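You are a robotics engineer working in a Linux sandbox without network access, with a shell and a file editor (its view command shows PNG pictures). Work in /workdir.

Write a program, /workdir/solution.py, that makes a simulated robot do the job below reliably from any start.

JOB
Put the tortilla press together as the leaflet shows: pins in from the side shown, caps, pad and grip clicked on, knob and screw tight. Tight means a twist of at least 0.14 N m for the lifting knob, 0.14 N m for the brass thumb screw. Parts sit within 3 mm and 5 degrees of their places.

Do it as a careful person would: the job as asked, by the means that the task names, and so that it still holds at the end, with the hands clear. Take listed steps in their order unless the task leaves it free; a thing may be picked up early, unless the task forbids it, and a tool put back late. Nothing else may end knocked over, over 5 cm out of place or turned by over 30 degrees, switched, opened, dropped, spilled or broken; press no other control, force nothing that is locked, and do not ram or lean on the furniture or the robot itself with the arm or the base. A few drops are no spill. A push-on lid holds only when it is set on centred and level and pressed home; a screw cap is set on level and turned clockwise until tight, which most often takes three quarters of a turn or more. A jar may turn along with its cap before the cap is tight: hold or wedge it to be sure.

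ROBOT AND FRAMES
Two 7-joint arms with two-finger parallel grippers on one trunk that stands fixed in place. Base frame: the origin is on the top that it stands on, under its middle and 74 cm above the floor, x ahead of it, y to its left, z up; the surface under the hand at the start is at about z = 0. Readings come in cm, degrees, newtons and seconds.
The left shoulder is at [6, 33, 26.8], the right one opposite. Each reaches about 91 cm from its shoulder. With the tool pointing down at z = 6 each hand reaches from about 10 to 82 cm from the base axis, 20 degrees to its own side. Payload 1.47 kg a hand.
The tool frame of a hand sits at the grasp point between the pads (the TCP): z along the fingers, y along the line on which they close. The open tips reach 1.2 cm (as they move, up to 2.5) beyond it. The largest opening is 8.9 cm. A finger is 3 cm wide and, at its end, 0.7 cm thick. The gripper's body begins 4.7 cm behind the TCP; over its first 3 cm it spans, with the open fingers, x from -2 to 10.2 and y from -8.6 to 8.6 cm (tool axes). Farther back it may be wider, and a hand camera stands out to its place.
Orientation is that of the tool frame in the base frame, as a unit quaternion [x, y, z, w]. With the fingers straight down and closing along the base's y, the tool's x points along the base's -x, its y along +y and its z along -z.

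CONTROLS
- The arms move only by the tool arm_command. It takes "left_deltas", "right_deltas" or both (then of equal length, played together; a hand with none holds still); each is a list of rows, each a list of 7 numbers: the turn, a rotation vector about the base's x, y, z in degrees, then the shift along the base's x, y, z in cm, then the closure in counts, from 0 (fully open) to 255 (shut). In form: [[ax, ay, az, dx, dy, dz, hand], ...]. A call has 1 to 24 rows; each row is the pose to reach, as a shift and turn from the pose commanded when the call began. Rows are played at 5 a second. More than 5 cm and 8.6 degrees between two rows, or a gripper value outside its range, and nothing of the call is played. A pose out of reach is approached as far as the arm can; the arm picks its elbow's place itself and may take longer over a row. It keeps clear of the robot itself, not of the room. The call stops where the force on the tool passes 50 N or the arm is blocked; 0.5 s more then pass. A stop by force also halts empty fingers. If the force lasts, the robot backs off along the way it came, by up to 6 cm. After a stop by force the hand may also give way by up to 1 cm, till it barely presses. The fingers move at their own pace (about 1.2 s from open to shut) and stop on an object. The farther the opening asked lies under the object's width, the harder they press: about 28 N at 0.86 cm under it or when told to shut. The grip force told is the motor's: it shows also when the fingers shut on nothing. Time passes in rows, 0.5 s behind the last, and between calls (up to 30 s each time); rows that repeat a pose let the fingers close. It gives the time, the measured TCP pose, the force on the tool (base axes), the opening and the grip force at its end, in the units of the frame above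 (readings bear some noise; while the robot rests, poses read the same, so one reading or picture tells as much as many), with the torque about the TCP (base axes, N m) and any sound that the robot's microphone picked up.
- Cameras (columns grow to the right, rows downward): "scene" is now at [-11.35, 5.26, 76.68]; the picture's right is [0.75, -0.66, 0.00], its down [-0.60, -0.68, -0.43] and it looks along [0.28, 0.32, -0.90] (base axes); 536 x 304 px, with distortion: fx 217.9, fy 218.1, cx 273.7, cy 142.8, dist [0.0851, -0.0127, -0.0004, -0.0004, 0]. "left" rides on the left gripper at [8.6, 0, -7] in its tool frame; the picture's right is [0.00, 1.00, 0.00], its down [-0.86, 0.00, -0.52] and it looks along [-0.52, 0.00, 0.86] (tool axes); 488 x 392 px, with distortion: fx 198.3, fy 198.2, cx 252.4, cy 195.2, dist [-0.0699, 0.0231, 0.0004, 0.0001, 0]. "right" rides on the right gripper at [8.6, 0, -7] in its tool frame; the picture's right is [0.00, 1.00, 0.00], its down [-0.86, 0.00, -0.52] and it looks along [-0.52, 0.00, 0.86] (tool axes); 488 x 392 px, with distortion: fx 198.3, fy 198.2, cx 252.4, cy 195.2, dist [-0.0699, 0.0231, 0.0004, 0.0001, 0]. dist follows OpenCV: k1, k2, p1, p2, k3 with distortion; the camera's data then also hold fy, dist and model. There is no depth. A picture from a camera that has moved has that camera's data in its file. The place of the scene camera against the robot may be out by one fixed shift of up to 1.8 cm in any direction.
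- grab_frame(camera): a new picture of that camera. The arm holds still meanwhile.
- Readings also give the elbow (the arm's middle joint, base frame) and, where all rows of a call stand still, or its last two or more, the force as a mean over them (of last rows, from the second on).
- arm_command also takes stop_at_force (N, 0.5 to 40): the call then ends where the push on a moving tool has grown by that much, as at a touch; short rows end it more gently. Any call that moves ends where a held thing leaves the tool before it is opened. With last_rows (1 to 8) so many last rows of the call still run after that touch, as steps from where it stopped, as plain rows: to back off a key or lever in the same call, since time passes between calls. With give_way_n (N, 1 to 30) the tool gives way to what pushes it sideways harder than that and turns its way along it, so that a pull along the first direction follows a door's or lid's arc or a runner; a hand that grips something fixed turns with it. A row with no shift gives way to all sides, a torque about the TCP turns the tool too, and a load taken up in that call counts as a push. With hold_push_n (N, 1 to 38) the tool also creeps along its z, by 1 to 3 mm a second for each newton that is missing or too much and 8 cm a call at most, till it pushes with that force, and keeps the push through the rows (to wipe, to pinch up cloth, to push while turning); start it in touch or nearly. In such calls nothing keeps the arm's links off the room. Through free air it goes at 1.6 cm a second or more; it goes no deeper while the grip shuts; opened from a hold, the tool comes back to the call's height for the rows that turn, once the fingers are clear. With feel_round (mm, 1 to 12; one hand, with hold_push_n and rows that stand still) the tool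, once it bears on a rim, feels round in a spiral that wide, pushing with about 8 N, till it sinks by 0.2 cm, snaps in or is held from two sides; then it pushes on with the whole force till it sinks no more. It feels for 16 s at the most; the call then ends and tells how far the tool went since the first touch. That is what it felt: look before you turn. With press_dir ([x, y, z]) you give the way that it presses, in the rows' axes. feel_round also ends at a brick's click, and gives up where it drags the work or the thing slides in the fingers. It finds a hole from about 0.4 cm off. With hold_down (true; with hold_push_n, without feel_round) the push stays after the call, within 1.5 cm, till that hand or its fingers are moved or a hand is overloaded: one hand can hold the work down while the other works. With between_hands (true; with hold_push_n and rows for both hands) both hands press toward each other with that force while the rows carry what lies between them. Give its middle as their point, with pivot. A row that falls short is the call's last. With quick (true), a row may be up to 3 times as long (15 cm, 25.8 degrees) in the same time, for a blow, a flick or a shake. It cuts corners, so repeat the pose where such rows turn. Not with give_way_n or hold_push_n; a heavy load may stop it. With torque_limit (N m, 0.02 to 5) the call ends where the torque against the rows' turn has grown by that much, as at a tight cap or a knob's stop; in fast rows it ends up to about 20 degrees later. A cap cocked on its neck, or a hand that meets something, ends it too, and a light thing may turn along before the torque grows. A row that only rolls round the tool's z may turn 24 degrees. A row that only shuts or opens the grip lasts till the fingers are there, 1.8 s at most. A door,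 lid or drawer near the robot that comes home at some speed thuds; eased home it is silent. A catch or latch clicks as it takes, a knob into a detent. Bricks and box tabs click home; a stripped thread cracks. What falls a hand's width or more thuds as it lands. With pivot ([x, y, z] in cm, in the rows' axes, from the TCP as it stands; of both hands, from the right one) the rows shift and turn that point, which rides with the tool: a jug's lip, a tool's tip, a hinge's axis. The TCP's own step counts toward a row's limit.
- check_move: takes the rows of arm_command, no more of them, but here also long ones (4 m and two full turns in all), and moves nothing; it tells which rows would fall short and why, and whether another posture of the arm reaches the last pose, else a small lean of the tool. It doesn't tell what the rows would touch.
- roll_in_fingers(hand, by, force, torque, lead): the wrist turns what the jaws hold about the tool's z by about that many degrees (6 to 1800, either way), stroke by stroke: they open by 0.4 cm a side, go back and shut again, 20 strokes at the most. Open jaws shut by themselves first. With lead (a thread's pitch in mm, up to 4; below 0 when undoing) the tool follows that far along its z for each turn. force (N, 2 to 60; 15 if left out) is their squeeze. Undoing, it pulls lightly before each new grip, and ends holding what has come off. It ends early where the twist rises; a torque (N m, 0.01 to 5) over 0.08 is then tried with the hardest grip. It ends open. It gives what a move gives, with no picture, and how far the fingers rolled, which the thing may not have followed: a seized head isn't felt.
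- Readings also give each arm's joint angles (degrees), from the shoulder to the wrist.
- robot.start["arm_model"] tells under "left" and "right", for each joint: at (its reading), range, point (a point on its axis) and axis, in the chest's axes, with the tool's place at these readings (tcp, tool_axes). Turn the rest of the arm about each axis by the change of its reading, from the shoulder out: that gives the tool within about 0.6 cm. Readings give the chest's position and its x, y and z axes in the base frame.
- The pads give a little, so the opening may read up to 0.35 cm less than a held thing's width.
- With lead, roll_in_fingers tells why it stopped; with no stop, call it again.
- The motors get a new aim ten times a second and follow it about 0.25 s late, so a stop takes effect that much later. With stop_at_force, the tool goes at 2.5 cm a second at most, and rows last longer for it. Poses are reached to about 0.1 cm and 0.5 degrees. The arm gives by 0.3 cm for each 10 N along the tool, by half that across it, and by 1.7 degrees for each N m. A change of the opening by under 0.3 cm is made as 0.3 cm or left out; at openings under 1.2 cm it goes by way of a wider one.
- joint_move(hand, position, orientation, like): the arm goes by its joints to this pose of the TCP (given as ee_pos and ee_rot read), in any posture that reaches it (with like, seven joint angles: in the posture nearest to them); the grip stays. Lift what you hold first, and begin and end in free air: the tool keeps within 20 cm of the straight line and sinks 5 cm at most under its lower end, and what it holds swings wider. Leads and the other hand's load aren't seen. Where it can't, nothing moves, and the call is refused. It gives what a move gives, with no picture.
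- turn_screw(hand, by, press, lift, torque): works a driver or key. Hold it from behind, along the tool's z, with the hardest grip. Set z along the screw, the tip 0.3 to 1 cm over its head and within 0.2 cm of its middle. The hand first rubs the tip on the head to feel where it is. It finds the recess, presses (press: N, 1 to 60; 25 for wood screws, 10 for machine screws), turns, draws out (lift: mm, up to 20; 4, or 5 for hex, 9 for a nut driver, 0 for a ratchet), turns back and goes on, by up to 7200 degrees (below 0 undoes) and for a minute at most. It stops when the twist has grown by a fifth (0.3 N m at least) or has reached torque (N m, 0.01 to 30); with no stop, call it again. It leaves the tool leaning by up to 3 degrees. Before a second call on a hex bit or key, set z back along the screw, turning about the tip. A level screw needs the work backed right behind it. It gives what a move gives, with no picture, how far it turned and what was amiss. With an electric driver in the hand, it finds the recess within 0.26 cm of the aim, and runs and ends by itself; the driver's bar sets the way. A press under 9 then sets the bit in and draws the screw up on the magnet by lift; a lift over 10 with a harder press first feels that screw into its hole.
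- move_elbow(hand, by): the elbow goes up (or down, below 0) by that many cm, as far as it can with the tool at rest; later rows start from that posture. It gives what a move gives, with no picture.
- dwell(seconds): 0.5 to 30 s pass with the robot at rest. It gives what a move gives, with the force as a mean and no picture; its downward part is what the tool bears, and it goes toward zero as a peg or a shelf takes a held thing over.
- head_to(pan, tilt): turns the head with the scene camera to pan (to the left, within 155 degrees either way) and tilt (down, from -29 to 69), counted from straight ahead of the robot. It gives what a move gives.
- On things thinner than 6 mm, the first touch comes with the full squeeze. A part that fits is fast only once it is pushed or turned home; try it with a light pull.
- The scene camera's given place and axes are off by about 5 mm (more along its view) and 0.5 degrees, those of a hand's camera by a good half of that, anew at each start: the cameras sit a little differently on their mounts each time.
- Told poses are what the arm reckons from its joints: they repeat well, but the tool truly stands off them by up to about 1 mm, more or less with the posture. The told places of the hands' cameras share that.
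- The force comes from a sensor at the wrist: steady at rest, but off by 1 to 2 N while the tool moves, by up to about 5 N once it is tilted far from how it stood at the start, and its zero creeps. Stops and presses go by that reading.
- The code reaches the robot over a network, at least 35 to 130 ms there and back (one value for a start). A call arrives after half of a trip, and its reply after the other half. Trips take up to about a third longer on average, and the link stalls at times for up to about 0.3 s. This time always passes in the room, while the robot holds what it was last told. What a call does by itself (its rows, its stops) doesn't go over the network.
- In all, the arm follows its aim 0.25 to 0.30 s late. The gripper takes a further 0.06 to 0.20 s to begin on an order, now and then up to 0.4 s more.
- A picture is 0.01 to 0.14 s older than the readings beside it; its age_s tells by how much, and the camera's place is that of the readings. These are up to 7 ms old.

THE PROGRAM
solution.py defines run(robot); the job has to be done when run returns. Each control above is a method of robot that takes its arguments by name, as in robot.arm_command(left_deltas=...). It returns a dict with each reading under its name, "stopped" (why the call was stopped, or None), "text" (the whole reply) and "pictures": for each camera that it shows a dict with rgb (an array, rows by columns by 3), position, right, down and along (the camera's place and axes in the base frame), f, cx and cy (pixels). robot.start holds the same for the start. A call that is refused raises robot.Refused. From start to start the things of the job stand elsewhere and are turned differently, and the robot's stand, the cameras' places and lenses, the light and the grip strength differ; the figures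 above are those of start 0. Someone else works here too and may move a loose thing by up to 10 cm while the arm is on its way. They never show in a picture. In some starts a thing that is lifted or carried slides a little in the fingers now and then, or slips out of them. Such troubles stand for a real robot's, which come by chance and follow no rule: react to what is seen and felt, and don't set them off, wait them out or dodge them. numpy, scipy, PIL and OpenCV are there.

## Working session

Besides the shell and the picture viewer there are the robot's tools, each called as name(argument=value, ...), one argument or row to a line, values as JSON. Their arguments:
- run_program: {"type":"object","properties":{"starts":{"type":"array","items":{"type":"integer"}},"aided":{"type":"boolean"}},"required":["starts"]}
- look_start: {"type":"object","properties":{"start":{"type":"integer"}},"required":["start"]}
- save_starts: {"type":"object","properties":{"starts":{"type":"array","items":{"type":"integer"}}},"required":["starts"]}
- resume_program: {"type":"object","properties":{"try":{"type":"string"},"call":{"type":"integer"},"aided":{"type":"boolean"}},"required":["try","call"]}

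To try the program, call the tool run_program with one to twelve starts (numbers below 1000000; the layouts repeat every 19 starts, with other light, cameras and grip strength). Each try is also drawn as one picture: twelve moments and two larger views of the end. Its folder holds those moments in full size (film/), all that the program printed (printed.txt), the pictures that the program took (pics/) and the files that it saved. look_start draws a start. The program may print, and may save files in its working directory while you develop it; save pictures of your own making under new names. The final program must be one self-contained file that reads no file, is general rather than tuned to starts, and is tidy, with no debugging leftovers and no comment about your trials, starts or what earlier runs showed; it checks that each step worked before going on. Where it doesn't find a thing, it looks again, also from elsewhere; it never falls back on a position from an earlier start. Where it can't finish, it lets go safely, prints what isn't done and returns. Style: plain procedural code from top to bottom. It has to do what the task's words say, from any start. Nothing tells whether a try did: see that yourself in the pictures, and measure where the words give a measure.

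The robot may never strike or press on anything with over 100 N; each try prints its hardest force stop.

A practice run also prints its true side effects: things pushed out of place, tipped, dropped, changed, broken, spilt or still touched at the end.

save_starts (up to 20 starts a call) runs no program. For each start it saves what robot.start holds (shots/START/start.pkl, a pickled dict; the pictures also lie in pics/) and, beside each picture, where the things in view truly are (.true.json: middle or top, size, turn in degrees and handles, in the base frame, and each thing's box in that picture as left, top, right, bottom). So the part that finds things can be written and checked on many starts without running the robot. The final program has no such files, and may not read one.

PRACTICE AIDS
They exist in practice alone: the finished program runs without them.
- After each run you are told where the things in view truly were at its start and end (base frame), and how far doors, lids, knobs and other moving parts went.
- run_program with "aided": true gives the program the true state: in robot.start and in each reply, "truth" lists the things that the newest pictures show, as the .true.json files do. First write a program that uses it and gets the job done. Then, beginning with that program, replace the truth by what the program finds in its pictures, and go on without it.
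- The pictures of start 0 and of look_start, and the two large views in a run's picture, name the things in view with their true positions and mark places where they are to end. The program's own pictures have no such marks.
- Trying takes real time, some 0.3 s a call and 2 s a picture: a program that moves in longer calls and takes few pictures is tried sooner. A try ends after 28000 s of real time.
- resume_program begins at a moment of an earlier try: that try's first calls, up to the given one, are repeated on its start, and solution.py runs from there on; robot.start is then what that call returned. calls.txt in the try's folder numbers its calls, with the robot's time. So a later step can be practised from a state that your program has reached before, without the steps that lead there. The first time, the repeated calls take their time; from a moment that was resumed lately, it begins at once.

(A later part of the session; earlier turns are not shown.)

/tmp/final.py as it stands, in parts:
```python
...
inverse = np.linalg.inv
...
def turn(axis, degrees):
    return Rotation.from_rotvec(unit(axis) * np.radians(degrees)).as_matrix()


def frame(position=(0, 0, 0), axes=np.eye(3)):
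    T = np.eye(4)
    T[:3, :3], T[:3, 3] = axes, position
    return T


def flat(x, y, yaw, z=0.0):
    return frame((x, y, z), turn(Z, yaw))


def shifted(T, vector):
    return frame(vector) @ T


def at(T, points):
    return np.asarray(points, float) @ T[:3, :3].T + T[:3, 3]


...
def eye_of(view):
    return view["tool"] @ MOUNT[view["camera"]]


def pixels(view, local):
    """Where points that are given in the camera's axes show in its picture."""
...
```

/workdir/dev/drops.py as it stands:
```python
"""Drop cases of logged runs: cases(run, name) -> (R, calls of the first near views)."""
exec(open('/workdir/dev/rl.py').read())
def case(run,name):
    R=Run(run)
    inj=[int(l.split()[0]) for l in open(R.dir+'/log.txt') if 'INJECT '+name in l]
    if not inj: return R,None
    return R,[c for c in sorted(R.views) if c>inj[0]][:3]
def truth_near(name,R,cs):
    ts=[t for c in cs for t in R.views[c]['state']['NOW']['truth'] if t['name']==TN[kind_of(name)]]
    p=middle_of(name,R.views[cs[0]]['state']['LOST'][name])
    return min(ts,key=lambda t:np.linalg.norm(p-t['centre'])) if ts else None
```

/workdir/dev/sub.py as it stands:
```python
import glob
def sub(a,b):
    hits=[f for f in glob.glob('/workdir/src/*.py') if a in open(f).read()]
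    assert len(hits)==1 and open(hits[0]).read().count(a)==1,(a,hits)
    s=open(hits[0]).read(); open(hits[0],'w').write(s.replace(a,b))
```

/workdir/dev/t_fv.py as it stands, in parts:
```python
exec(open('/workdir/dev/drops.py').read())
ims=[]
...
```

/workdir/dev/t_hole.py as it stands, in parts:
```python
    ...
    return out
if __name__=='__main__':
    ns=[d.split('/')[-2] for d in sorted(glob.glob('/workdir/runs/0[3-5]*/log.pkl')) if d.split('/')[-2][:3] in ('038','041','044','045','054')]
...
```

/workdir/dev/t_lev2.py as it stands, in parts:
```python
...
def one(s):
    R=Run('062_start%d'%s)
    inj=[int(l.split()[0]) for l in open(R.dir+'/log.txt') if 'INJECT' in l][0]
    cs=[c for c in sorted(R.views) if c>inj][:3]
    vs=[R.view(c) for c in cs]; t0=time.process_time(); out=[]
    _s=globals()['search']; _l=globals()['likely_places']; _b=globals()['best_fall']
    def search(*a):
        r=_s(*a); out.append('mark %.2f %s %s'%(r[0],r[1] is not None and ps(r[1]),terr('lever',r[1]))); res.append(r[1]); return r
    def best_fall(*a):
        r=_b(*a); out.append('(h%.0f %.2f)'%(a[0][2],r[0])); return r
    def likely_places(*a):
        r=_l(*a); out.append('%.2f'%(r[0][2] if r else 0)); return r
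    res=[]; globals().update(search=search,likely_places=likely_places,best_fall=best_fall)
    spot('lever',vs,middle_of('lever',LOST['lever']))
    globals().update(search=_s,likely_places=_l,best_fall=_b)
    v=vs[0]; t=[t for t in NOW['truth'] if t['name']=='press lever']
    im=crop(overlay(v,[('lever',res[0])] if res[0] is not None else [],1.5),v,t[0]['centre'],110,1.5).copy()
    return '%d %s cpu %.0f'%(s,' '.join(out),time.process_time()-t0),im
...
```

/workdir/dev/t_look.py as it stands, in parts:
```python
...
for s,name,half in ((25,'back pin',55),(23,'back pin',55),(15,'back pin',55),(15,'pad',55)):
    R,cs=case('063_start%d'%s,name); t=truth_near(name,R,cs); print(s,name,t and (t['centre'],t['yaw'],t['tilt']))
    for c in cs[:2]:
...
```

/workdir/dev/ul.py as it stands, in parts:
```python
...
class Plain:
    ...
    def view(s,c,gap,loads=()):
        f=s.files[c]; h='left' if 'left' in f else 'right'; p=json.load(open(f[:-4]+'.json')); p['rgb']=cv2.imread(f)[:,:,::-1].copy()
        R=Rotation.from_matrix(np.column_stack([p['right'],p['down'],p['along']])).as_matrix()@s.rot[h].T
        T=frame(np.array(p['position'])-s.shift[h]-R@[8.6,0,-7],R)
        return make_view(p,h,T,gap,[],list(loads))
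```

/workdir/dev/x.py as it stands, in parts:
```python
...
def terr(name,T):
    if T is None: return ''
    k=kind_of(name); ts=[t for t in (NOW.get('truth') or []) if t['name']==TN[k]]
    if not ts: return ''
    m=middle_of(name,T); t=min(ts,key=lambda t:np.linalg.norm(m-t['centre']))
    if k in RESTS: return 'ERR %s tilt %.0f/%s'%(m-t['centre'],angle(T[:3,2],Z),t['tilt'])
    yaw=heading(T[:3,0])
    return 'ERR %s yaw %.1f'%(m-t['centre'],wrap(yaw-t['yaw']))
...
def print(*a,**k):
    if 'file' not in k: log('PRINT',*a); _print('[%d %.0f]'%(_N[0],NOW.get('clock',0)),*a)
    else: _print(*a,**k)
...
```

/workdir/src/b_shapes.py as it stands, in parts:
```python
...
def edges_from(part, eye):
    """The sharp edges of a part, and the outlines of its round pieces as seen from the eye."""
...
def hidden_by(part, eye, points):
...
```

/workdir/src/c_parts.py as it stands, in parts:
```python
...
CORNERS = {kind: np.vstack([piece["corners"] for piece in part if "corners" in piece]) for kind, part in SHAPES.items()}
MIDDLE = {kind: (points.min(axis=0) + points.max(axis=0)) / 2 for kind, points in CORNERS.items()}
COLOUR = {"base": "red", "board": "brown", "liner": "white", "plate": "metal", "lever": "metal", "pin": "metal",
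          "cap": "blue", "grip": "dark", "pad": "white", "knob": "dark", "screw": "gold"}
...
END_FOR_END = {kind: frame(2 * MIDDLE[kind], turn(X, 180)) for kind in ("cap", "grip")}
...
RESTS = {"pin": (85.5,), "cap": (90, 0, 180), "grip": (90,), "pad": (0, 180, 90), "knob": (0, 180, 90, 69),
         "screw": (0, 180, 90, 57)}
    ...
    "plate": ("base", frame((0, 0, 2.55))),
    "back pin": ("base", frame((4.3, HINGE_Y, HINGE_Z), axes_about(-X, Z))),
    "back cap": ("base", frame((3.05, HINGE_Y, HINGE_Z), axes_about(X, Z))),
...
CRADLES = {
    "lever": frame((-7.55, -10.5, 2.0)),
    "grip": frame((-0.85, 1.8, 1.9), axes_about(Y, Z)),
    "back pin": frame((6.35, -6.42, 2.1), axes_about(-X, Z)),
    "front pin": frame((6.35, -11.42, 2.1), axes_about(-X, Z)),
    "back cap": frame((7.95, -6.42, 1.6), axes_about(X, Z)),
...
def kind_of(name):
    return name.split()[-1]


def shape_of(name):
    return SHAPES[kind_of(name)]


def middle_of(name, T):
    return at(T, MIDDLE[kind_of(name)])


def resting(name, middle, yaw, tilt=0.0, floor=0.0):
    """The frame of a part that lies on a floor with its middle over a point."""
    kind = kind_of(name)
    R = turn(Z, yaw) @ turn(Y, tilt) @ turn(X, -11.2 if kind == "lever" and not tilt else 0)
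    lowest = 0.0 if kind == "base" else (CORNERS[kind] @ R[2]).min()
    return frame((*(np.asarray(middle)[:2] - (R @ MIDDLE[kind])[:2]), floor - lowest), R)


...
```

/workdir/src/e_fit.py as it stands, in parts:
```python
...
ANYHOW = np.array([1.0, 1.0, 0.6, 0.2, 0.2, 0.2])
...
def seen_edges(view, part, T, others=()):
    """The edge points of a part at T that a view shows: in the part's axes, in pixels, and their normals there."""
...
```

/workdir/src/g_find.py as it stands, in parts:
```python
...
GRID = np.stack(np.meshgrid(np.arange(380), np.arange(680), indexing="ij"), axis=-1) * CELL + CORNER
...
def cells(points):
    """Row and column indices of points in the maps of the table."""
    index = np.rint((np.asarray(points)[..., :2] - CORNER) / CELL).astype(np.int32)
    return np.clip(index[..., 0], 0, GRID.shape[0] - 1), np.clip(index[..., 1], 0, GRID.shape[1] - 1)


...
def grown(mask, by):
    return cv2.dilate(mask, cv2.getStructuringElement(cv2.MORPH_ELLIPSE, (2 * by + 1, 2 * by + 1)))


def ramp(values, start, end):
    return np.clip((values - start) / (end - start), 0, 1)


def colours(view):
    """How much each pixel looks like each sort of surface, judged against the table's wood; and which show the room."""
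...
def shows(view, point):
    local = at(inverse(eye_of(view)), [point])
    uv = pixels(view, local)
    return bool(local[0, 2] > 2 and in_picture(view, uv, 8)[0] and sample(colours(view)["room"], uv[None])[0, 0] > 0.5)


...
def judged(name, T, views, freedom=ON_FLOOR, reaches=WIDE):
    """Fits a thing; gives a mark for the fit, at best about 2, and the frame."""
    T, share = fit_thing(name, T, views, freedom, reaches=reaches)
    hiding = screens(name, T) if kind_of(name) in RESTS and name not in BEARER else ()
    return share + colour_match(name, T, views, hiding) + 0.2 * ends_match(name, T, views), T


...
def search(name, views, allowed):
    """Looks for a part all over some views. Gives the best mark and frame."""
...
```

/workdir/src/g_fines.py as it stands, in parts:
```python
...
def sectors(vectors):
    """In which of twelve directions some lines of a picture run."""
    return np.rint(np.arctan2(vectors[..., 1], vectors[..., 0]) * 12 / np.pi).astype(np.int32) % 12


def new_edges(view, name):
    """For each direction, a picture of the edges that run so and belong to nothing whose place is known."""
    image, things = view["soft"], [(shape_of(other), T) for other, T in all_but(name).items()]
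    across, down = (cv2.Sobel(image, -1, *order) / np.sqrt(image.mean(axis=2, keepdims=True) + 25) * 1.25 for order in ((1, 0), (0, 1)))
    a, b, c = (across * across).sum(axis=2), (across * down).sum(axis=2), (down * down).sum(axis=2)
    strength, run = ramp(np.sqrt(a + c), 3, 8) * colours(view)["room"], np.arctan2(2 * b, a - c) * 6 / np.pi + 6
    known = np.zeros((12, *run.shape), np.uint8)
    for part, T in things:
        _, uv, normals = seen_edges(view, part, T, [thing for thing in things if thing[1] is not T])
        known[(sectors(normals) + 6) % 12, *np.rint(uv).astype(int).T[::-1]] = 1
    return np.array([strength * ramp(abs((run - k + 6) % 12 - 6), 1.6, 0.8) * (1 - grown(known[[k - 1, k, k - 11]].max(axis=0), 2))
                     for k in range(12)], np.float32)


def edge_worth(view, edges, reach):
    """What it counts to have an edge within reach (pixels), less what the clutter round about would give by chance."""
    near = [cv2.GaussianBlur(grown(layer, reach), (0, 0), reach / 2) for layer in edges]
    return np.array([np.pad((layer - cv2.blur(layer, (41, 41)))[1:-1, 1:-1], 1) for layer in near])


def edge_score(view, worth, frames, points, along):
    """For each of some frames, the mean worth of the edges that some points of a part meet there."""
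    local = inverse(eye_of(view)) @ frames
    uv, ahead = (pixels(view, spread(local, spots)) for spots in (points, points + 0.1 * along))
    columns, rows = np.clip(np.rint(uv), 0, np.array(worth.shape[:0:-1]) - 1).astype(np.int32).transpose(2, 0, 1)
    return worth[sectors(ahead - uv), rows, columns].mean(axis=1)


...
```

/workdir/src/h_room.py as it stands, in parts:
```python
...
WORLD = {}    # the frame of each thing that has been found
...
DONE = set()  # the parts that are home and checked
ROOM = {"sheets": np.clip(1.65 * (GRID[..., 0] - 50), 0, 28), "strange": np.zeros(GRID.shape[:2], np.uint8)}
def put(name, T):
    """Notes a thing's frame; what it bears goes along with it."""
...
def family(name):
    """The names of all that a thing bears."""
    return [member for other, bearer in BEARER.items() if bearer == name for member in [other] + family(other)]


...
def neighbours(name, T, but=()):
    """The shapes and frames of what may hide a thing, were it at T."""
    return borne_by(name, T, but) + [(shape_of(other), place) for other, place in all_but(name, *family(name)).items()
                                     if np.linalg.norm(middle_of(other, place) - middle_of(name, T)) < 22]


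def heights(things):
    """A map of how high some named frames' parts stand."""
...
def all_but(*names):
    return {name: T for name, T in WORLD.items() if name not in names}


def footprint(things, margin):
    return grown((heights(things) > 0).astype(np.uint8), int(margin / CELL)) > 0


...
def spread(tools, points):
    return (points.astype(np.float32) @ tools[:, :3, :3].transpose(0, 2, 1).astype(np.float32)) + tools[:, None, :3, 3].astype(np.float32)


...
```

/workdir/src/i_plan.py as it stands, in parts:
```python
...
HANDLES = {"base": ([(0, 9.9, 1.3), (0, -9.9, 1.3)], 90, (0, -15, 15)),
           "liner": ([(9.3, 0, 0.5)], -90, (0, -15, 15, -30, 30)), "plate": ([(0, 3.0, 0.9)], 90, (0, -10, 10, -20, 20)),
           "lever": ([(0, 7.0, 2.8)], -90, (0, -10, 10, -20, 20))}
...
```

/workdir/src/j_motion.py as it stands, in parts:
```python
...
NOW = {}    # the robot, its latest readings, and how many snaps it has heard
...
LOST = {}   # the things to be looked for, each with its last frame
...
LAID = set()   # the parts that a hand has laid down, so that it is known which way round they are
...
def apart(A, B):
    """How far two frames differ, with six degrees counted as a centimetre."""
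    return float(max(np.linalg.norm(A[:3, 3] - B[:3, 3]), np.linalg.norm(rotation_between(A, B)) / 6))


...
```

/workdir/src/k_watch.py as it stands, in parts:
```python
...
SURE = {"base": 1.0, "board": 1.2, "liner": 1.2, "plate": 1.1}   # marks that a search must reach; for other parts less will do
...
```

View /workdir/v/a.png

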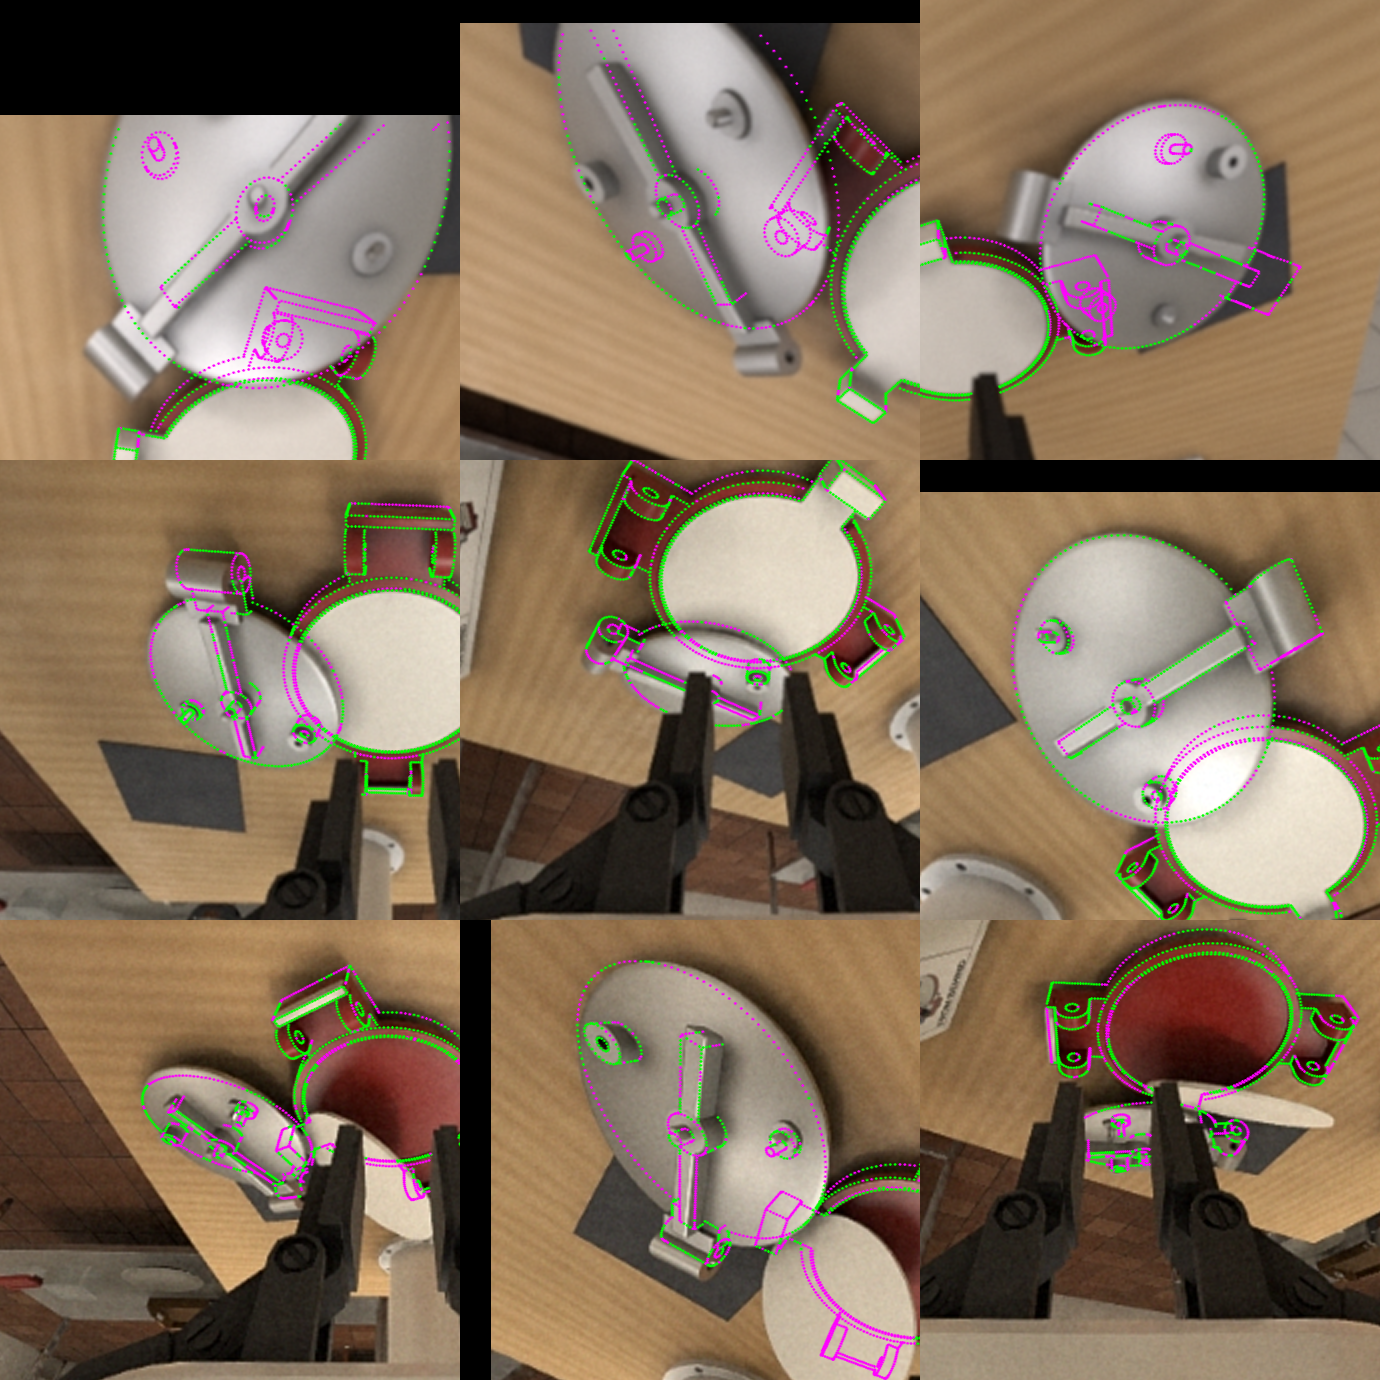

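```bash
cd /workdir && cat src/b_shapes.py | sed -n 1,200p | grep -n "def \|\"\"\"" | head -40 && git status 2>/dev/null | head -3; mv src/g_fines.py src/h_search.py; cat > src/h_search.py <<'E'
# ---------------------------------------------------------------- finding fallen parts by their edges

SLOPES = np.array([turn(Z, way)[:2, 0] * slope for slope in (0.07, 0.14, 0.22, 0.3, 0.4, 0.5) for way in range(0, 360, 30)] + [(0, 0)], np.float32)


def sectors(vectors):
    """In which of twelve directions some lines of a picture run."""
    return np.rint(np.arctan2(vectors[..., 1], vectors[..., 0]) * 12 / np.pi).astype(np.int32) % 12


def edge_cells(view, name, T, others):
    """The direction, the row and the column of each edge point of a thing that a view shows."""
    _, uv, normals = seen_edges(view, shape_of(name), T, others)
    return ((sectors(normals) + 6) % 12, *np.rint(uv).astype(int).T[::-1])


def new_edges(view, name):
    """For each direction, a picture of the edges that run so and belong to nothing whose place is known."""
    image = view["soft"]
    across, down = (cv2.Sobel(image, -1, *order) / np.sqrt(image.mean(axis=2, keepdims=True) + 25) * 1.25 for order in ((1, 0), (0, 1)))
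    a, b, c = (across * across).sum(axis=2), (across * down).sum(axis=2), (down * down).sum(axis=2)
    strength, run = ramp(np.sqrt(a + c), 3, 8) * colours(view)["room"], np.arctan2(2 * b, a - c) * 6 / np.pi + 6
    known = np.zeros((12, *run.shape), np.uint8)
    for thing, T in all_but(name).items():
        known[edge_cells(view, thing, T, [(shape_of(other), place) for other, place in all_but(name, thing).items()])] = 1
    return np.array([strength * ramp(abs((run - k + 6) % 12 - 6), 1.6, 0.8) * (1 - grown(known[[k - 1, k, k - 11]].max(axis=0), 2))
                     for k in range(12)], np.float32)


def edge_worth(edges, reach):
    """What it counts to have an edge within reach (pixels), less what the clutter round about would give by chance."""
    near = [cv2.GaussianBlur(grown(layer, reach), (0, 0), reach / 2) for layer in edges]
    return np.array([np.pad((layer - cv2.blur(layer, (41, 41)))[1:-1, 1:-1], 1) for layer in near])


def edge_score(view, worth, frames, points, along):
    """For each of some frames, the mean worth of the edges that some points of a part meet there."""
    local = inverse(eye_of(view)) @ frames
    uv, ahead = (pixels(view, spread(local, spots)) for spots in (points, points + 0.1 * along))
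    columns, rows = np.clip(np.rint(uv), 0, np.array(worth.shape[:0:-1]) - 1).astype(np.int32).transpose(2, 0, 1)
    return worth[sectors(ahead - uv), rows, columns].mean(axis=1)


def settled(frames, outline, middle, top):
    """Raises some frames of a part, and tips them about its middle, till its outline rests on a map of heights."""
    points, middles = spread(frames, outline), frames[:, :3, :3] @ middle + frames[:, :3, 3]
    needs = top[cells(points)] - points[..., 2]
    lifts = (needs[..., None] - (points[..., :2] - middles[:, None, :2]).astype(np.float32) @ SLOPES.T).max(axis=1)
    best = (lifts + 0.3 * np.linalg.norm(SLOPES, axis=1)).argmin(axis=1)
    frames = frames.copy()
    frames[:, :3, :3] = Rotation.from_rotvec(np.cross(np.c_[np.arctan(SLOPES[best]), 0 * best], Z)).as_matrix() @ frames[:, :3, :3]
    frames[:, :3, 3] = middles + np.outer(lifts[np.arange(len(best)), best], Z) - frames[:, :3, :3] @ middle
    return frames


def likely_falls(name, views, worths, spots):
    """Of all the ways in which a part may have come to rest over some spots, those that meet most edges."""
    kind, part, top, tries, starts = kind_of(name), shape_of(name), grown(heights(all_but(name)), 1), [], []
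    for tilt in RESTS.get(kind, (0, 85, -85) if kind == "lever" else (0,)):
        rest = resting(name, (0, 0), 0, tilt)
        points, along = edges_from(part, at(inverse(rest), 50 * Z))
        shown = np.flatnonzero(~hidden_by(part, at(inverse(rest), 50 * Z), points))
        shown, outline = shown[::len(shown) // 45 + 1], points[::len(points) // 70 + 1]
        for yaw in [0] if kind in RESTS and tilt in (0, 180) else range(0, 360, 10):
            frames = np.tile(flat(0, 0, yaw) @ rest, (len(spots), 1, 1))
            frames[:, :2, 3] += spots
            frames = settled(frames, outline, MIDDLE[kind], top)
            scores = sum(edge_score(view, worth, frames, points[shown], along[shown]) for view, worth in zip(views, worths))
            tries += [(scores[best], frames[best]) for best in np.argsort(-scores)[:6]]
    for _, T in sorted(tries, key=lambda tried: -tried[0]):
        if len(starts) < 14 and all(apart(T, other) > 1.2 for other in starts):
            starts.append(T)
    return starts


def search_fallen(name, views, allowed):
    """Looks for a part that may lie anyhow, also on other things. Gives the best mark and frame."""
    kind, edges = kind_of(name), [new_edges(view, name) for view in views]
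    coarse, fine = ([edge_worth(layers, reach) for layers in edges] for reach in (3, 1))

    def marked(start):
        mark, T = judged(name, start, views, ANYHOW)
        met = np.concatenate([worth[edge_cells(view, name, T, neighbours(name, T))] for view, worth in zip(views, fine)])
        sunk = max(0.0, -0.3 - at(T, CORNERS[kind])[:, 2].min())
        return mark + 1.5 * met.sum() / (len(met) + 30) - 0.7 - sunk, T

    starts = likely_falls(name, views, coarse, GRID[::3, ::3][allowed[::3, ::3]])
    starts += [WORLD["board"] @ CRADLES[name]] if name in CRADLES and "board" in WORLD else []
    best = max(map(marked, starts), key=lambda tried: tried[0], default=(0.0, None))
    for _ in range(2 if starts else 0):
        T, lengthwise = best[1], Z if kind in RESTS else Y
        swap = frame(2 * MIDDLE[kind], turn(X, 180)) if kind in RESTS else flat(0, 0, 180)
        starts = [T @ swap, shifted(T, 0.7 * Z), shifted(T, 1.4 * Z), *(T @ frame(lengthwise * step) for step in (-1.6, -0.8, 0.8, 1.6))]
        best = max(best, *map(marked, starts), key=lambda tried: tried[0])
    return best


E
cat > dev/t_fall.py <<'E'
exec(open('/workdir/dev/drops.py').read())
from multiprocessing import Pool
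def one(a):
    run,name=a
    R,cs=case(run,name)
    if not cs: return None
    t=truth_near(name,R,cs); vs=[R.view(c) for c in cs]; t0=time.process_time(); NOW['truth']=[t] if t else []
    near=middle_of(name,LOST[name]); allowed=(GRID[...,0]>-5)&(ROOM['sheets']<8)&(np.linalg.norm(GRID-near[:2],axis=-1)<20)
    m,T=search_fallen(name,vs,allowed); t1=time.process_time()-t0
    m2,T2=search(name,vs,allowed)
    return '%s %s edge %.2f %s cpu %.0f | col %.2f %s'%(run[2:].replace('_start',' '),name,m,terr(name,T)[4:],t1,m2,terr(name,T2)[4:])
S=(12,13,14,15,16,17,18,19,20,21,23,25)
C={'pin':[('063_start%d'%s,'back pin') for s in (15,23,25)]+[('063_start15','pad')],'plate':[('063_start%d'%s,'plate') for s in S],'liner':[('063_start%d'%s,'liner') for s in S],'lever':[('062_start%d'%s,'lever') for s in range(12)]}
if __name__=='__main__':
  with Pool(2) as p:
    for r in p.imap(one,[c for k in sys.argv[1:] for c in C[k]]):
        if r: print(r,flush=True)
E
OMP_NUM_THREADS=1 python3 dev/t_fall.py pin plate lever 2>&1 | cut -c1-170
```

```text
8:def line(a, b):
14:def ring(centre, normal, radius, first=0.0, last=360.0):
22:def joined(edges, **more):
27:def prism(section, x0, x1, edges=True):
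28:    """A convex anticlockwise section in y and z, drawn out along x."""
38:def block(x0, x1, y0, y1, z0, z1, edges=True):
42:def rod(a, b, ra, rb=None, ends=(True, True)):
55:def upright(x, y, z0, z1, r0, r1=None, ends=(True, True)):
59:def placed(part, T):
60:    """A part's pieces in those axes in which its frame is T."""
72:def edges_from(part, eye):
73:    """The sharp edges of a part, and the outlines of its round pieces as seen from the eye."""
88:def hidden_by(part, eye, points):
3 15 back pin edge 1.60 [-0.05  0.05  0.08] tilt 118/64 cpu 3 | col 0.53 [11.08 15.51 -2.1 ] tilt 86/64
3 23 back pin edge 1.69 [ 0.  -0.   0.1] tilt 81/101 cpu 4 | col 1.51 [-3.11 -5.22  0.31] tilt 85/101
3 25 back pin edge 1.37 [-0.06  0.08 -0.07] tilt 86/94 cpu 3 | col 0.51 [-1.02 -3.8   1.55] tilt 100/94
3 15 pad edge 1.64 [0.03 0.16 0.15] tilt 13/6 cpu 3 | col 0.37 [ 3.98 11.64 -3.31] tilt 0/6
3 12 plate edge 1.68 [ 0.05 -0.18  0.06] yaw -1.1 cpu 6 | col 0.69 [  1.78 -15.36  -0.09] yaw -57.8
3 13 plate edge 1.58 [ 0.05  0.01 -0.02] yaw -0.4 cpu 7 | col 0.25 [ 1.61 -1.1  -1.  ] yaw 27.0
3 14 plate edge 1.70 [0.01 0.02 0.04] yaw -0.3 cpu 6 | col 0.08 [-1.9   0.1  -0.88] yaw 11.3
3 15 plate edge 1.85 [-0.    0.04 -0.03] yaw 0.2 cpu 6 | col 0.60 [-0.13 -0.4  -1.41] yaw -0.7
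3 16 plate edge 1.71 [ 0.03 -0.05 -0.03] yaw 0.3 cpu 6 | col 0.57 [-0.34 -0.59 -1.52] yaw 5.0
3 17 plate edge 1.51 [-0.01  0.04  0.05] yaw 0.0 cpu 6 | col 0.17 [ 1.77 -1.82 -1.07] yaw 30.7
3 18 plate edge 2.06 [ 0.   -0.1   0.06] yaw 0.4 cpu 5 | col 1.85 [ 0.01 -0.11  0.02] yaw 0.1
3 19 plate edge 1.70 [ 0.08  0.01 -0.04] yaw 0.4 cpu 7 | col 0.29 [-0.83 -0.38 -2.21] yaw 1.4
3 20 plate edge 1.69 [ 0.02 -0.11 -0.15] yaw 0.3 cpu 7 | col 0.73 [-0.71  0.22 -1.1 ] yaw -7.6
3 21 plate edge 1.62 [ 0.19 -0.17  0.32] yaw -0.4 cpu 6 | col 0.66 [-0.74 -0.45 -1.63] yaw 5.9
3 23 plate edge 1.90 [-0.02 -0.12  0.01] yaw -0.0 cpu 5 | col 1.41 [-0.11  0.18 -0.03] yaw -12.4
3 25 plate edge 1.94 [ 0.04  0.05 -0.07] yaw -0.2 cpu 5 | col 1.86 [-0.01  0.05 -0.11] yaw -0.2
2 0 lever edge 1.47 [ 0.02  0.07 -0.05] yaw 0.0 cpu 10 | col 0.00 
2 1 lever edge 1.42 [-0.   -0.   -0.05] yaw -0.2 cpu 10 | col 0.02 [-10.73  -6.52  -1.92] yaw -98.4
2 2 lever edge 1.57 [ 0.03 -0.02  0.  ] yaw -0.6 cpu 11 | col 0.00 
2 3 lever edge 1.30 [-0.07  0.05  0.02] yaw 0.1 cpu 11 | col 0.00 
2 4 lever edge 1.44 [ 0.06 -0.05  0.09] yaw 0.1 cpu 11 | col 0.14 [-0.28  0.93 -1.52] yaw -1.4
2 5 lever edge 1.49 [-0.07  0.02  0.17] yaw 0.3 cpu 12 | col 0.00 
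2 6 lever edge 1.33 [-0.01 -0.   -0.09] yaw -0.4 cpu 11 | col 0.03 [-0.02  1.59 -1.78] yaw -0.8
2 7 lever edge 1.26 [ 0.04  0.04 -0.1 ] yaw -0.5 cpu 11 | col 0.00 
2 8 lever edge 1.45 [ 0.01  0.16 -0.08] yaw -0.1 cpu 12 | col 0.00 
2 9 lever edge 1.51 [-0.05 -0.01 -0.09] yaw -2.6 cpu 11 | col 0.41 [ 1.71  0.94 -1.76] yaw -55.0
2 10 lever edge 1.33 [-0.04  0.1   0.  ] yaw -0.0 cpu 11 | col 0.06 [-0.29  1.69 -1.79] yaw 0.0
2 11 lever edge 1.41 [-0.07  0.07 -0.25] yaw -0.9 cpu 11 | col 0.00 
```

```bash
cd /workdir && cat > dev/t_false.py <<'E'
exec(open('/workdir/dev/drops.py').read())
from multiprocessing import Pool
def one(a):
    run,base=a
    R,cs=case(run,base); out=[]
    for name in NAMES:
        vs=[R.view(c) for c in cs]; near=middle_of(base,LOST[base])
        t=truth_near(base,R,cs)
        allowed=(GRID[...,0]>-5)&(ROOM['sheets']<8)&(np.linalg.norm(GRID-near[:2],axis=-1)<24)
        WORLD[base]=search_fallen(base,vs,allowed)[1] if base not in KNOWN else KNOWN[base]; KNOWN[base]=WORLD[base]
        # a ghost part: the true ones stay known under their own names
        ghost='ghost '+name
        m,T=search_fallen(ghost,vs,allowed)
        mid=middle_of(name,T); d,o=min((np.linalg.norm(middle_of(n,W)-mid),n) for n,W in WORLD.items())
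        out.append('%s %.2f(%s%s)'%(name,m,o[-5:] if d<2.5 else '','S' if grown(ROOM['strange'],4)[cells(mid)] else ''))
    KNOWN.clear()
    return run[4:]+' '+' '.join(out)
KNOWN={}
NAMES=['pin','cap','pad','knob','screw','grip','lever','liner']
if __name__=='__main__':
  with Pool(2) as p:
    for r in p.imap(one,[('063_start%d'%s,'plate') for s in (12,13,14,15,16,17,18,19,20,21,23,25)]): print(r,flush=True)
E
OMP_NUM_THREADS=1 timeout 570 python3 dev/t_false.py 2>&1 | cut -c1-200
```

```text
start12 pin 0.61() cap 0.31(pad) pad 0.95(pad) knob -0.12(pad) screw -0.04(pad) grip -0.14() lever -0.26() liner 1.06(liner)
start13 pin 0.23() cap 0.50(S) pad 0.63() knob 0.41() screw 0.42() grip 0.12(k pin) lever 0.44() liner 0.27(plate)
start14 pin 0.23(S) cap 0.38() pad 0.68() knob 0.02() screw 0.11() grip 0.05(S) lever -0.27() liner 0.02()
start15 pin 0.39(S) cap 0.19() pad 0.38() knob -0.01() screw -0.02() grip -0.06() lever -0.25() liner 0.67(liner)
start16 pin 0.24(S) cap 0.29() pad 0.61() knob -0.01() screw 0.04() grip 0.09(S) lever 0.71() liner 0.22()
start17 pin 0.25() cap 0.34() pad 0.16() knob 0.02() screw -0.03() grip 0.11() lever -0.18() liner 0.33(plate)
start18 pin 0.14() cap 0.58() pad 0.22(S) knob 0.11() screw 0.14() grip 0.11() lever -0.11() liner 0.57(plate)
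start19 pin 0.24(S) cap 0.10(S) pad 0.06() knob 0.04() screw -0.07() grip -0.08() lever -0.10(lever) liner -0.16()
start20 pin 0.21() cap 0.46(S) pad 1.11(pad) knob 0.29() screw 0.33() grip 0.35() lever 0.49() liner 0.09()
start21 pin 0.93(S) cap 0.52() pad 0.51() knob 0.34() screw 0.28() grip 0.22(S) lever 0.24() liner 0.39()
start23 pin 0.21(S) cap 0.17(S) pad 0.25(S) knob 0.43(S) screw -0.11(S) grip 0.24(S) lever 0.59() liner 0.50(plate)
start25 pin 0.26(S) cap 0.23() pad 0.22(S) knob -0.12() screw -0.05() grip 0.39(S) lever -0.19(S) liner 0.78(base)
```

```bash
cd /workdir && grep -n "INJECT pad" runs/063_start15/log.txt; awk '/INJECT pad/{f=1} f' runs/063_start15/log.txt | grep -v "look \|travelled\| \. " | head -40 | cut -c1-210
```

```text
1009: 975 2002.9     PRINT INJECT pad share 0.7 at [33.97 38.09 12.61]
 975 2002.9     PRINT INJECT pad share 0.7 at [33.97 38.09 12.61]
 975 2002.9     LOSE pad was dropped marks 1.51
 975 2002.9 PRINT pad: the pad was dropped
 975 2002.9 == work_on pad
 975 2002.9   find pad
 981 2011.5     search pad mark 0.37 [42.88 45.84 -0.01] x-10.7 z[-0.  0.  1.] ERR [ 3.98 11.64 -3.31] tilt 0/6 cpu 1.7
1005 2048.5     search pad mark 1.15 [44.07 -0.96 -0.01] x7.7 z[-0.  0.  1.] ERR [  5.17 -35.16  -3.31] tilt 0/6 cpu 1.9
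1005 2048.5 == work_on pad
1013 2066.5   search pad mark 0.84 [ 44.28 -10.85   1.16] x-117.5 z[ 0.04  1.   -0.  ] ERR [  5.4  -44.35  -2.84] tilt 90/6 cpu 1.8
1013 2066.5   find pad
1019 2078.1     search pad mark 0.91 [44.29 -1.05 -0.02] x-6.1 z[ 0. -0.  1.] ERR [  5.39 -35.25  -3.32] tilt 0/6 cpu 1.8
1019 2078.1 == work_on pad
1019 2078.1   fetch pad
1019 2078.1     way_to_seat left cost 1.8 start-tool [44.59 -0.79  2.77] x40.0 z[-0.  0. -1.] goal-tool [34.35 38.15  7.5 ] x10.0 z[ 0.  0. -1.]
1022 2083.2     loose pad mark 1.04 [44.35 -0.95 -0.02] x-6.6 z[0. 0. 1.] ERR [  5.45 -35.15  -3.32] tilt 0/6
1024 2084.6     loose pad mark 1.12 [44.46 -0.93 -0.02] x-7.2 z[0. 0. 1.] ERR [  5.56 -35.13  -3.32] tilt 0/6
1027 2088.8     push left 0.37 lim 6 at [44.86 -0.75  3.12]
1028 2090.2     let go
1028 2090.2 PRINT pad: the fingers met something on their way to the pad
1028 2090.2 == work_on pad
1028 2090.2   find pad
1037 2108.9     search pad mark 1.02 [44.27 -9.76 -0.03] x16.8 z[0. 0. 1.] ERR [  5.37 -43.96  -3.33] tilt 0/6 cpu 1.8
1037 2108.9 == work_on pad
1046 2124.3   search pad mark 0.91 [44.25 -0.1   1.17] x108.0 z[ 0.01 -1.   -0.  ] ERR [  5.36 -35.    -2.83] tilt 90/6 cpu 1.9
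1046 2124.3 == work_on pad
1053 2137.3   search pad mark 0.99 [27.57 -0.59  1.2 ] x143.2 z[ 0.84  0.54 -0.  ] ERR [-10.75 -34.41  -2.8 ] tilt 90/6 cpu 1.6
1053 2137.3 == work_on pad
1062 2153.3   search pad mark 0.92 [44.42 -0.84  1.17] x-13.3 z[-0.99  0.12 -0.  ] ERR [  4.83 -34.95  -2.83] tilt 90/6 cpu 1.6
1062 2153.3 == work_on pad
1069 2165.5   search pad mark 1.02 [27.27 -0.91 -0.  ] x0.0 z[-0.  0.  1.] ERR [-11.63 -35.11  -3.3 ] tilt 0/6 cpu 1.5
1069 2165.5 == work_on pad
1080 2184.0   search pad mark 1.05 [44.27 -0.69  1.19] x24.2 z[-1.    0.08 -0.  ] ERR [  4.68 -34.83  -2.81] tilt 90/6 cpu 1.4
1080 2184.0 == work_on pad
1087 2196.1   search pad mark 1.05 [26.9  -1.27  1.2 ] x133.1 z[0.69 0.72 0.  ] ERR [-11.52 -34.96  -2.8 ] tilt 90/6 cpu 1.4
1087 2196.1 == work_on pad
1096 2211.7   search pad mark 1.02 [44.21 -0.63  1.2 ] x5.5 z[-1.   -0.06 -0.  ] ERR [  4.61 -34.87  -2.8 ] tilt 90/6 cpu 1.4
1096 2211.7 == work_on pad
1103 2223.8   search pad mark 1.00 [26.76 -1.32  1.2 ] x28.9 z[0.73 0.69 0.  ] ERR [-11.63 -35.04  -2.8 ] tilt 90/6 cpu 1.5
1103 2223.8 == work_on pad
1114 2242.5   search pad mark 1.03 [44.24 -0.72  1.19] x-7.7 z[-1.    0.09 -0.  ] ERR [  4.64 -34.85  -2.81] tilt 90/6 cpu 1.5
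```

```bash
cd /workdir && for s in 18 14; do echo "--- $s"; awk '/INJECT liner/{f=1} f' runs/063_start$s/log.txt | grep -v "look \|travelled\| \. \|== work" | head -24 | cut -c1-190; done; grep -B6 -A3 "hardest" runs/063_start14/log.txt | cut -c1-200 | tail -22
```

```text
--- 18
  57  119.0     PRINT INJECT liner share 0.7 at [37.33 20.41  9.9 ]
  57  119.0     LOSE liner was dropped marks 1.87
  57  119.0 PRINT liner: the liner was dropped
  57  119.0   find liner
  63  127.9     search liner mark 1.16 [39.03 35.12  3.92] x-91.1 z[-0.2  -0.15  0.97] ERR [-0.34 -0.02 -0.05] yaw -11.1 cpu 4.7
  91  172.9     search liner mark 0.66 [38.82 35.48  0.  ] x-32.8 z[ 0. -0.  1.] ERR [ 0.97  1.17 -3.7 ] yaw 47.2 cpu 5.5
  91  172.9 PRINT liner: the liner can't be found
  91  172.9   find liner
  99  190.6     search liner mark 1.12 [39.07 35.1   3.93] x-156.4 z[-0.2  -0.14  0.97] ERR [-1.6   0.86 -0.17] yaw -76.4 cpu 5.1
 121  229.3     search liner mark 0.87 [38.89 35.65  1.71] x-32.5 z[-0.06 -0.39  0.92] ERR [ 0.96  0.9  -2.33] yaw 47.5 cpu 4.2
 121  229.3 PRINT liner: the liner can't be found
 121  229.3   find liner
 127  243.6     search liner mark 1.15 [39.03 35.11  3.92] x-91.0 z[-0.2  -0.14  0.97] ERR [-0.34 -0.04 -0.04] yaw -11.0 cpu 4.6
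 127  243.6   fetch liner
 127  243.6     way_to_seat left cost 0.9 start-tool [38.83 25.41  5.86] x-0.5 z[-0.06  0.15 -0.99] goal-tool [38.01 20.6   5.5 ] x12.1 z[-0.25 -0.05 -0.97]
 130  252.1     loose liner mark 1.58 [39.   35.17  3.84] x-89.6 z[-0.2  -0.14  0.97] ERR [-0.33  0.03 -0.12] yaw -9.6
 132  253.8     loose liner mark 1.51 [39.   35.18  3.81] x-89.6 z[-0.19 -0.15  0.97] ERR [-0.32  0.02 -0.16] yaw -9.6
 134  257.0     push left 0.08 lim 6 at [39.03 25.44  5.76]
 135  258.4     closed on liner gap 1.40 at [39.01 25.44  5.75] x0.9 z[-0.07  0.15 -0.99]
 136  259.9     push left 0.10 lim 10 at [39.1  25.47  7.24]
 136  259.9   deliver liner
 139  262.5 PRINT liner: the liner has turned in the fingers
 139  262.5   set_down 
 142  269.5     push left 0.17 lim 4 at [39.03 25.45  5.92]
--- 14
  31   80.1     PRINT INJECT liner share 1.0 at [22.76 50.08  9.96]
  31   80.1     LOSE liner was dropped marks 1.85
  31   80.1 PRINT liner: the liner was dropped
  31   80.1   find liner
  37   89.5     search liner mark 1.04 [23.27 61.36  3.69] x154.5 z[-0.19 -0.06  0.98] ERR [-1.68  2.03 -0.15] yaw -130.5 cpu 3.8
  57  120.9     search liner mark 0.25 [41.88 13.74 -0.01] x97.9 z[-0.  0.  1.] ERR [ 18.27 -44.68  -3.61] yaw 172.9 cpu 4.9
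  57  120.9 PRINT liner: the liner can't be found
  57  120.9   find liner
  67  141.2     search liner mark 1.07 [23.26 61.39  3.63] x-58.7 z[-0.18 -0.05  0.98] ERR [0.41 0.15 0.08] yaw 16.3 cpu 4.3
  89  176.0     search liner mark 0.25 [39.2  14.42 -0.  ] x150.8 z[-0.  0.  1.] ERR [ 14.5  -44.75  -3.6 ] yaw -134.2 cpu 5.4
  89  176.0 PRINT liner: the liner can't be found
  89  176.0   find liner
  99  196.8     search liner mark 1.10 [23.26 61.4   3.69] x-179.1 z[-0.19 -0.05  0.98] ERR [-1.83  1.42 -0.22] yaw -104.1 cpu 4.5
  99  196.8   fetch liner
  99  196.8     way_to_seat None
  99  196.8     way_by_table left cost 7.0 start-tool [13.49 61.72  5.19] x88.6 z[ 0.19 -0.21 -0.96] goal-tool [47.06 81.1   3.3 ] x-90.0 z[-0.    0.26 -0.97]
 102  205.0     loose liner mark 1.50 [23.24 61.38  3.65] x-178.8 z[-0.2  -0.05  0.98] ERR [-1.86  1.39 -0.27] yaw -103.8
 104  206.3     loose liner mark 1.39 [23.24 61.37  3.61] x-178.1 z[-0.21 -0.04  0.98] ERR [-1.87  1.37 -0.33] yaw -103.1
 107  210.6     push left 0.09 lim 6 at [13.48 61.53  4.98]
 111  216.1     let go
 111  216.1 PRINT liner: the fingers did not close on the liner
 111  216.1   find liner
 118  226.0     search liner mark 1.45 [23.34 61.4   3.63] x-75.1 z[-0.18 -0.05  0.98] ERR [0.01 0.   0.01] yaw -0.1 cpu 3.9
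 118  226.0   fetch liner
```

```bash
cd /workdir && sed -n '/^def forget/,/^def lose/p;/^def lose/,+6p' src/j_motion.py && python3 - <<'E'
import sys; sys.path.insert(0,'dev')
from sub import sub
sub('''    others = all_but(name, *family(name))
    if kind_of(name) not in ("base", "board"):
        colour = COLOUR[kind_of(name)]
        alike = {"white": ("white", "metal"), "metal": ("white", "metal")}.get(colour, (colour,))
        others = {other: T for other, T in others.items() if near is None and other != "board" or COLOUR[kind_of(other)] in alike}
    if near is not None and NOW["troubles"] > 1:
        others = {other: T for other, T in others.items() if other not in ("liner", "plate") or other not in DONE}
    allowed = (GRID[..., 0] > -5) & (ROOM["sheets"] < 8) & ~footprint(others, 0.6)
''','''    kind, last, others = kind_of(name), LOST[name], all_but(name, *family(name))
    if kind not in ("base", "board"):
        alike = {"white": ("white", "metal"), "metal": ("white", "metal")}.get(COLOUR[kind], (COLOUR[kind],))
        others = {other: T for other, T in others.items() if near is None and other != "board" or COLOUR[kind_of(other)] in alike}
    table = (GRID[..., 0] > -5) & (ROOM["sheets"] < 8)
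    allowed = table & ~footprint(others, 0.6)
''')
sub('''    if mark > SURE.get(name, 0.85) - 0.07 * np.clip(NOW["troubles"] - 1, 0, 5):
        last, known = LOST.pop(name), name == "grip" or kind_of(name) == "cap" and name in LAID
        put(name, T @ END_FOR_END[kind_of(name)] if known and T[:3, 2] @ last[:3, 2] < -0.3 else T)
''','''    if views and last is not None and kind not in ("base", "board") and (mark < 1.15 or kind in HANDLES):
        twins = {other: T for other, T in others.items() if kind_of(other) == kind}
        allowed = table & ~footprint(twins, 0.6) & (np.linalg.norm(GRID - middle_of(name, last)[:2], axis=-1) < 24)
        mark, T = max((mark, T), search_fallen(name, views, allowed), key=lambda found: found[0])
    if mark > SURE.get(name, 0.85):
        known = name == "grip" or kind == "cap" and name in LAID
        put(name, T @ END_FOR_END[kind] if known and T[:3, 2] @ last[:3, 2] < -0.3 else T)
        del LOST[name]
''')
sub('''/ (len(met) + 30) - 0.7 - sunk, T''','''/ (len(met) + 30) - 0.9 - sunk, T''')
sub('''    best[~allowed] = -9
''','''    best -= 0.4 * grown(ROOM["strange"], 3) * (kind in RESTS)
    best[~allowed] = -9
''')
E
grep -n "HANDLES =" -A3 src/*.py | cut -c1-200; ls src
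```

```text
def forget(name):
    """Notes that a thing has to be looked for again."""
    if LOAD.get("name") == name:
        LOST[name] = load_frame()
        LOAD.clear()
    else:
        LOST[name] = WORLD[name]
    INSPECTED.discard(name)
    if name not in ("base", "board"):
        WORLD.pop(name, None)
        BEARER.pop(name, None)


def lose(name, why):
def lose(name, why):
    forget(name)
    LAID.discard(name)
    raise Trouble("the %s %s" % (name, why))


def call(control, **arguments):
src/i_plan.py:16:HANDLES = {"base": ([(0, 9.9, 1.3), (0, -9.9, 1.3)], 90, (0, -15, 15)),
src/i_plan.py-17-           "liner": ([(9.3, 0, 0.5)], -90, (0, -15, 15, -30, 30)), "plate": ([(0, 3.0, 0.9)], 90, (0, -10, 10, -20, 20)),
src/i_plan.py-18-           "lever": ([(0, 7.0, 2.8)], -90, (0, -10, 10, -20, 20))}
src/i_plan.py-19-# From how far away a part goes to its seat, along its own z.
a_head.py
b_shapes.py
c_parts.py
d_fit.py
e_fit.py
f_arms.py
g_find.py
h_room.py
h_search.py
i_plan.py
j_motion.py
k_watch.py
l_steps.py
m_secure.py
n_run.py
```

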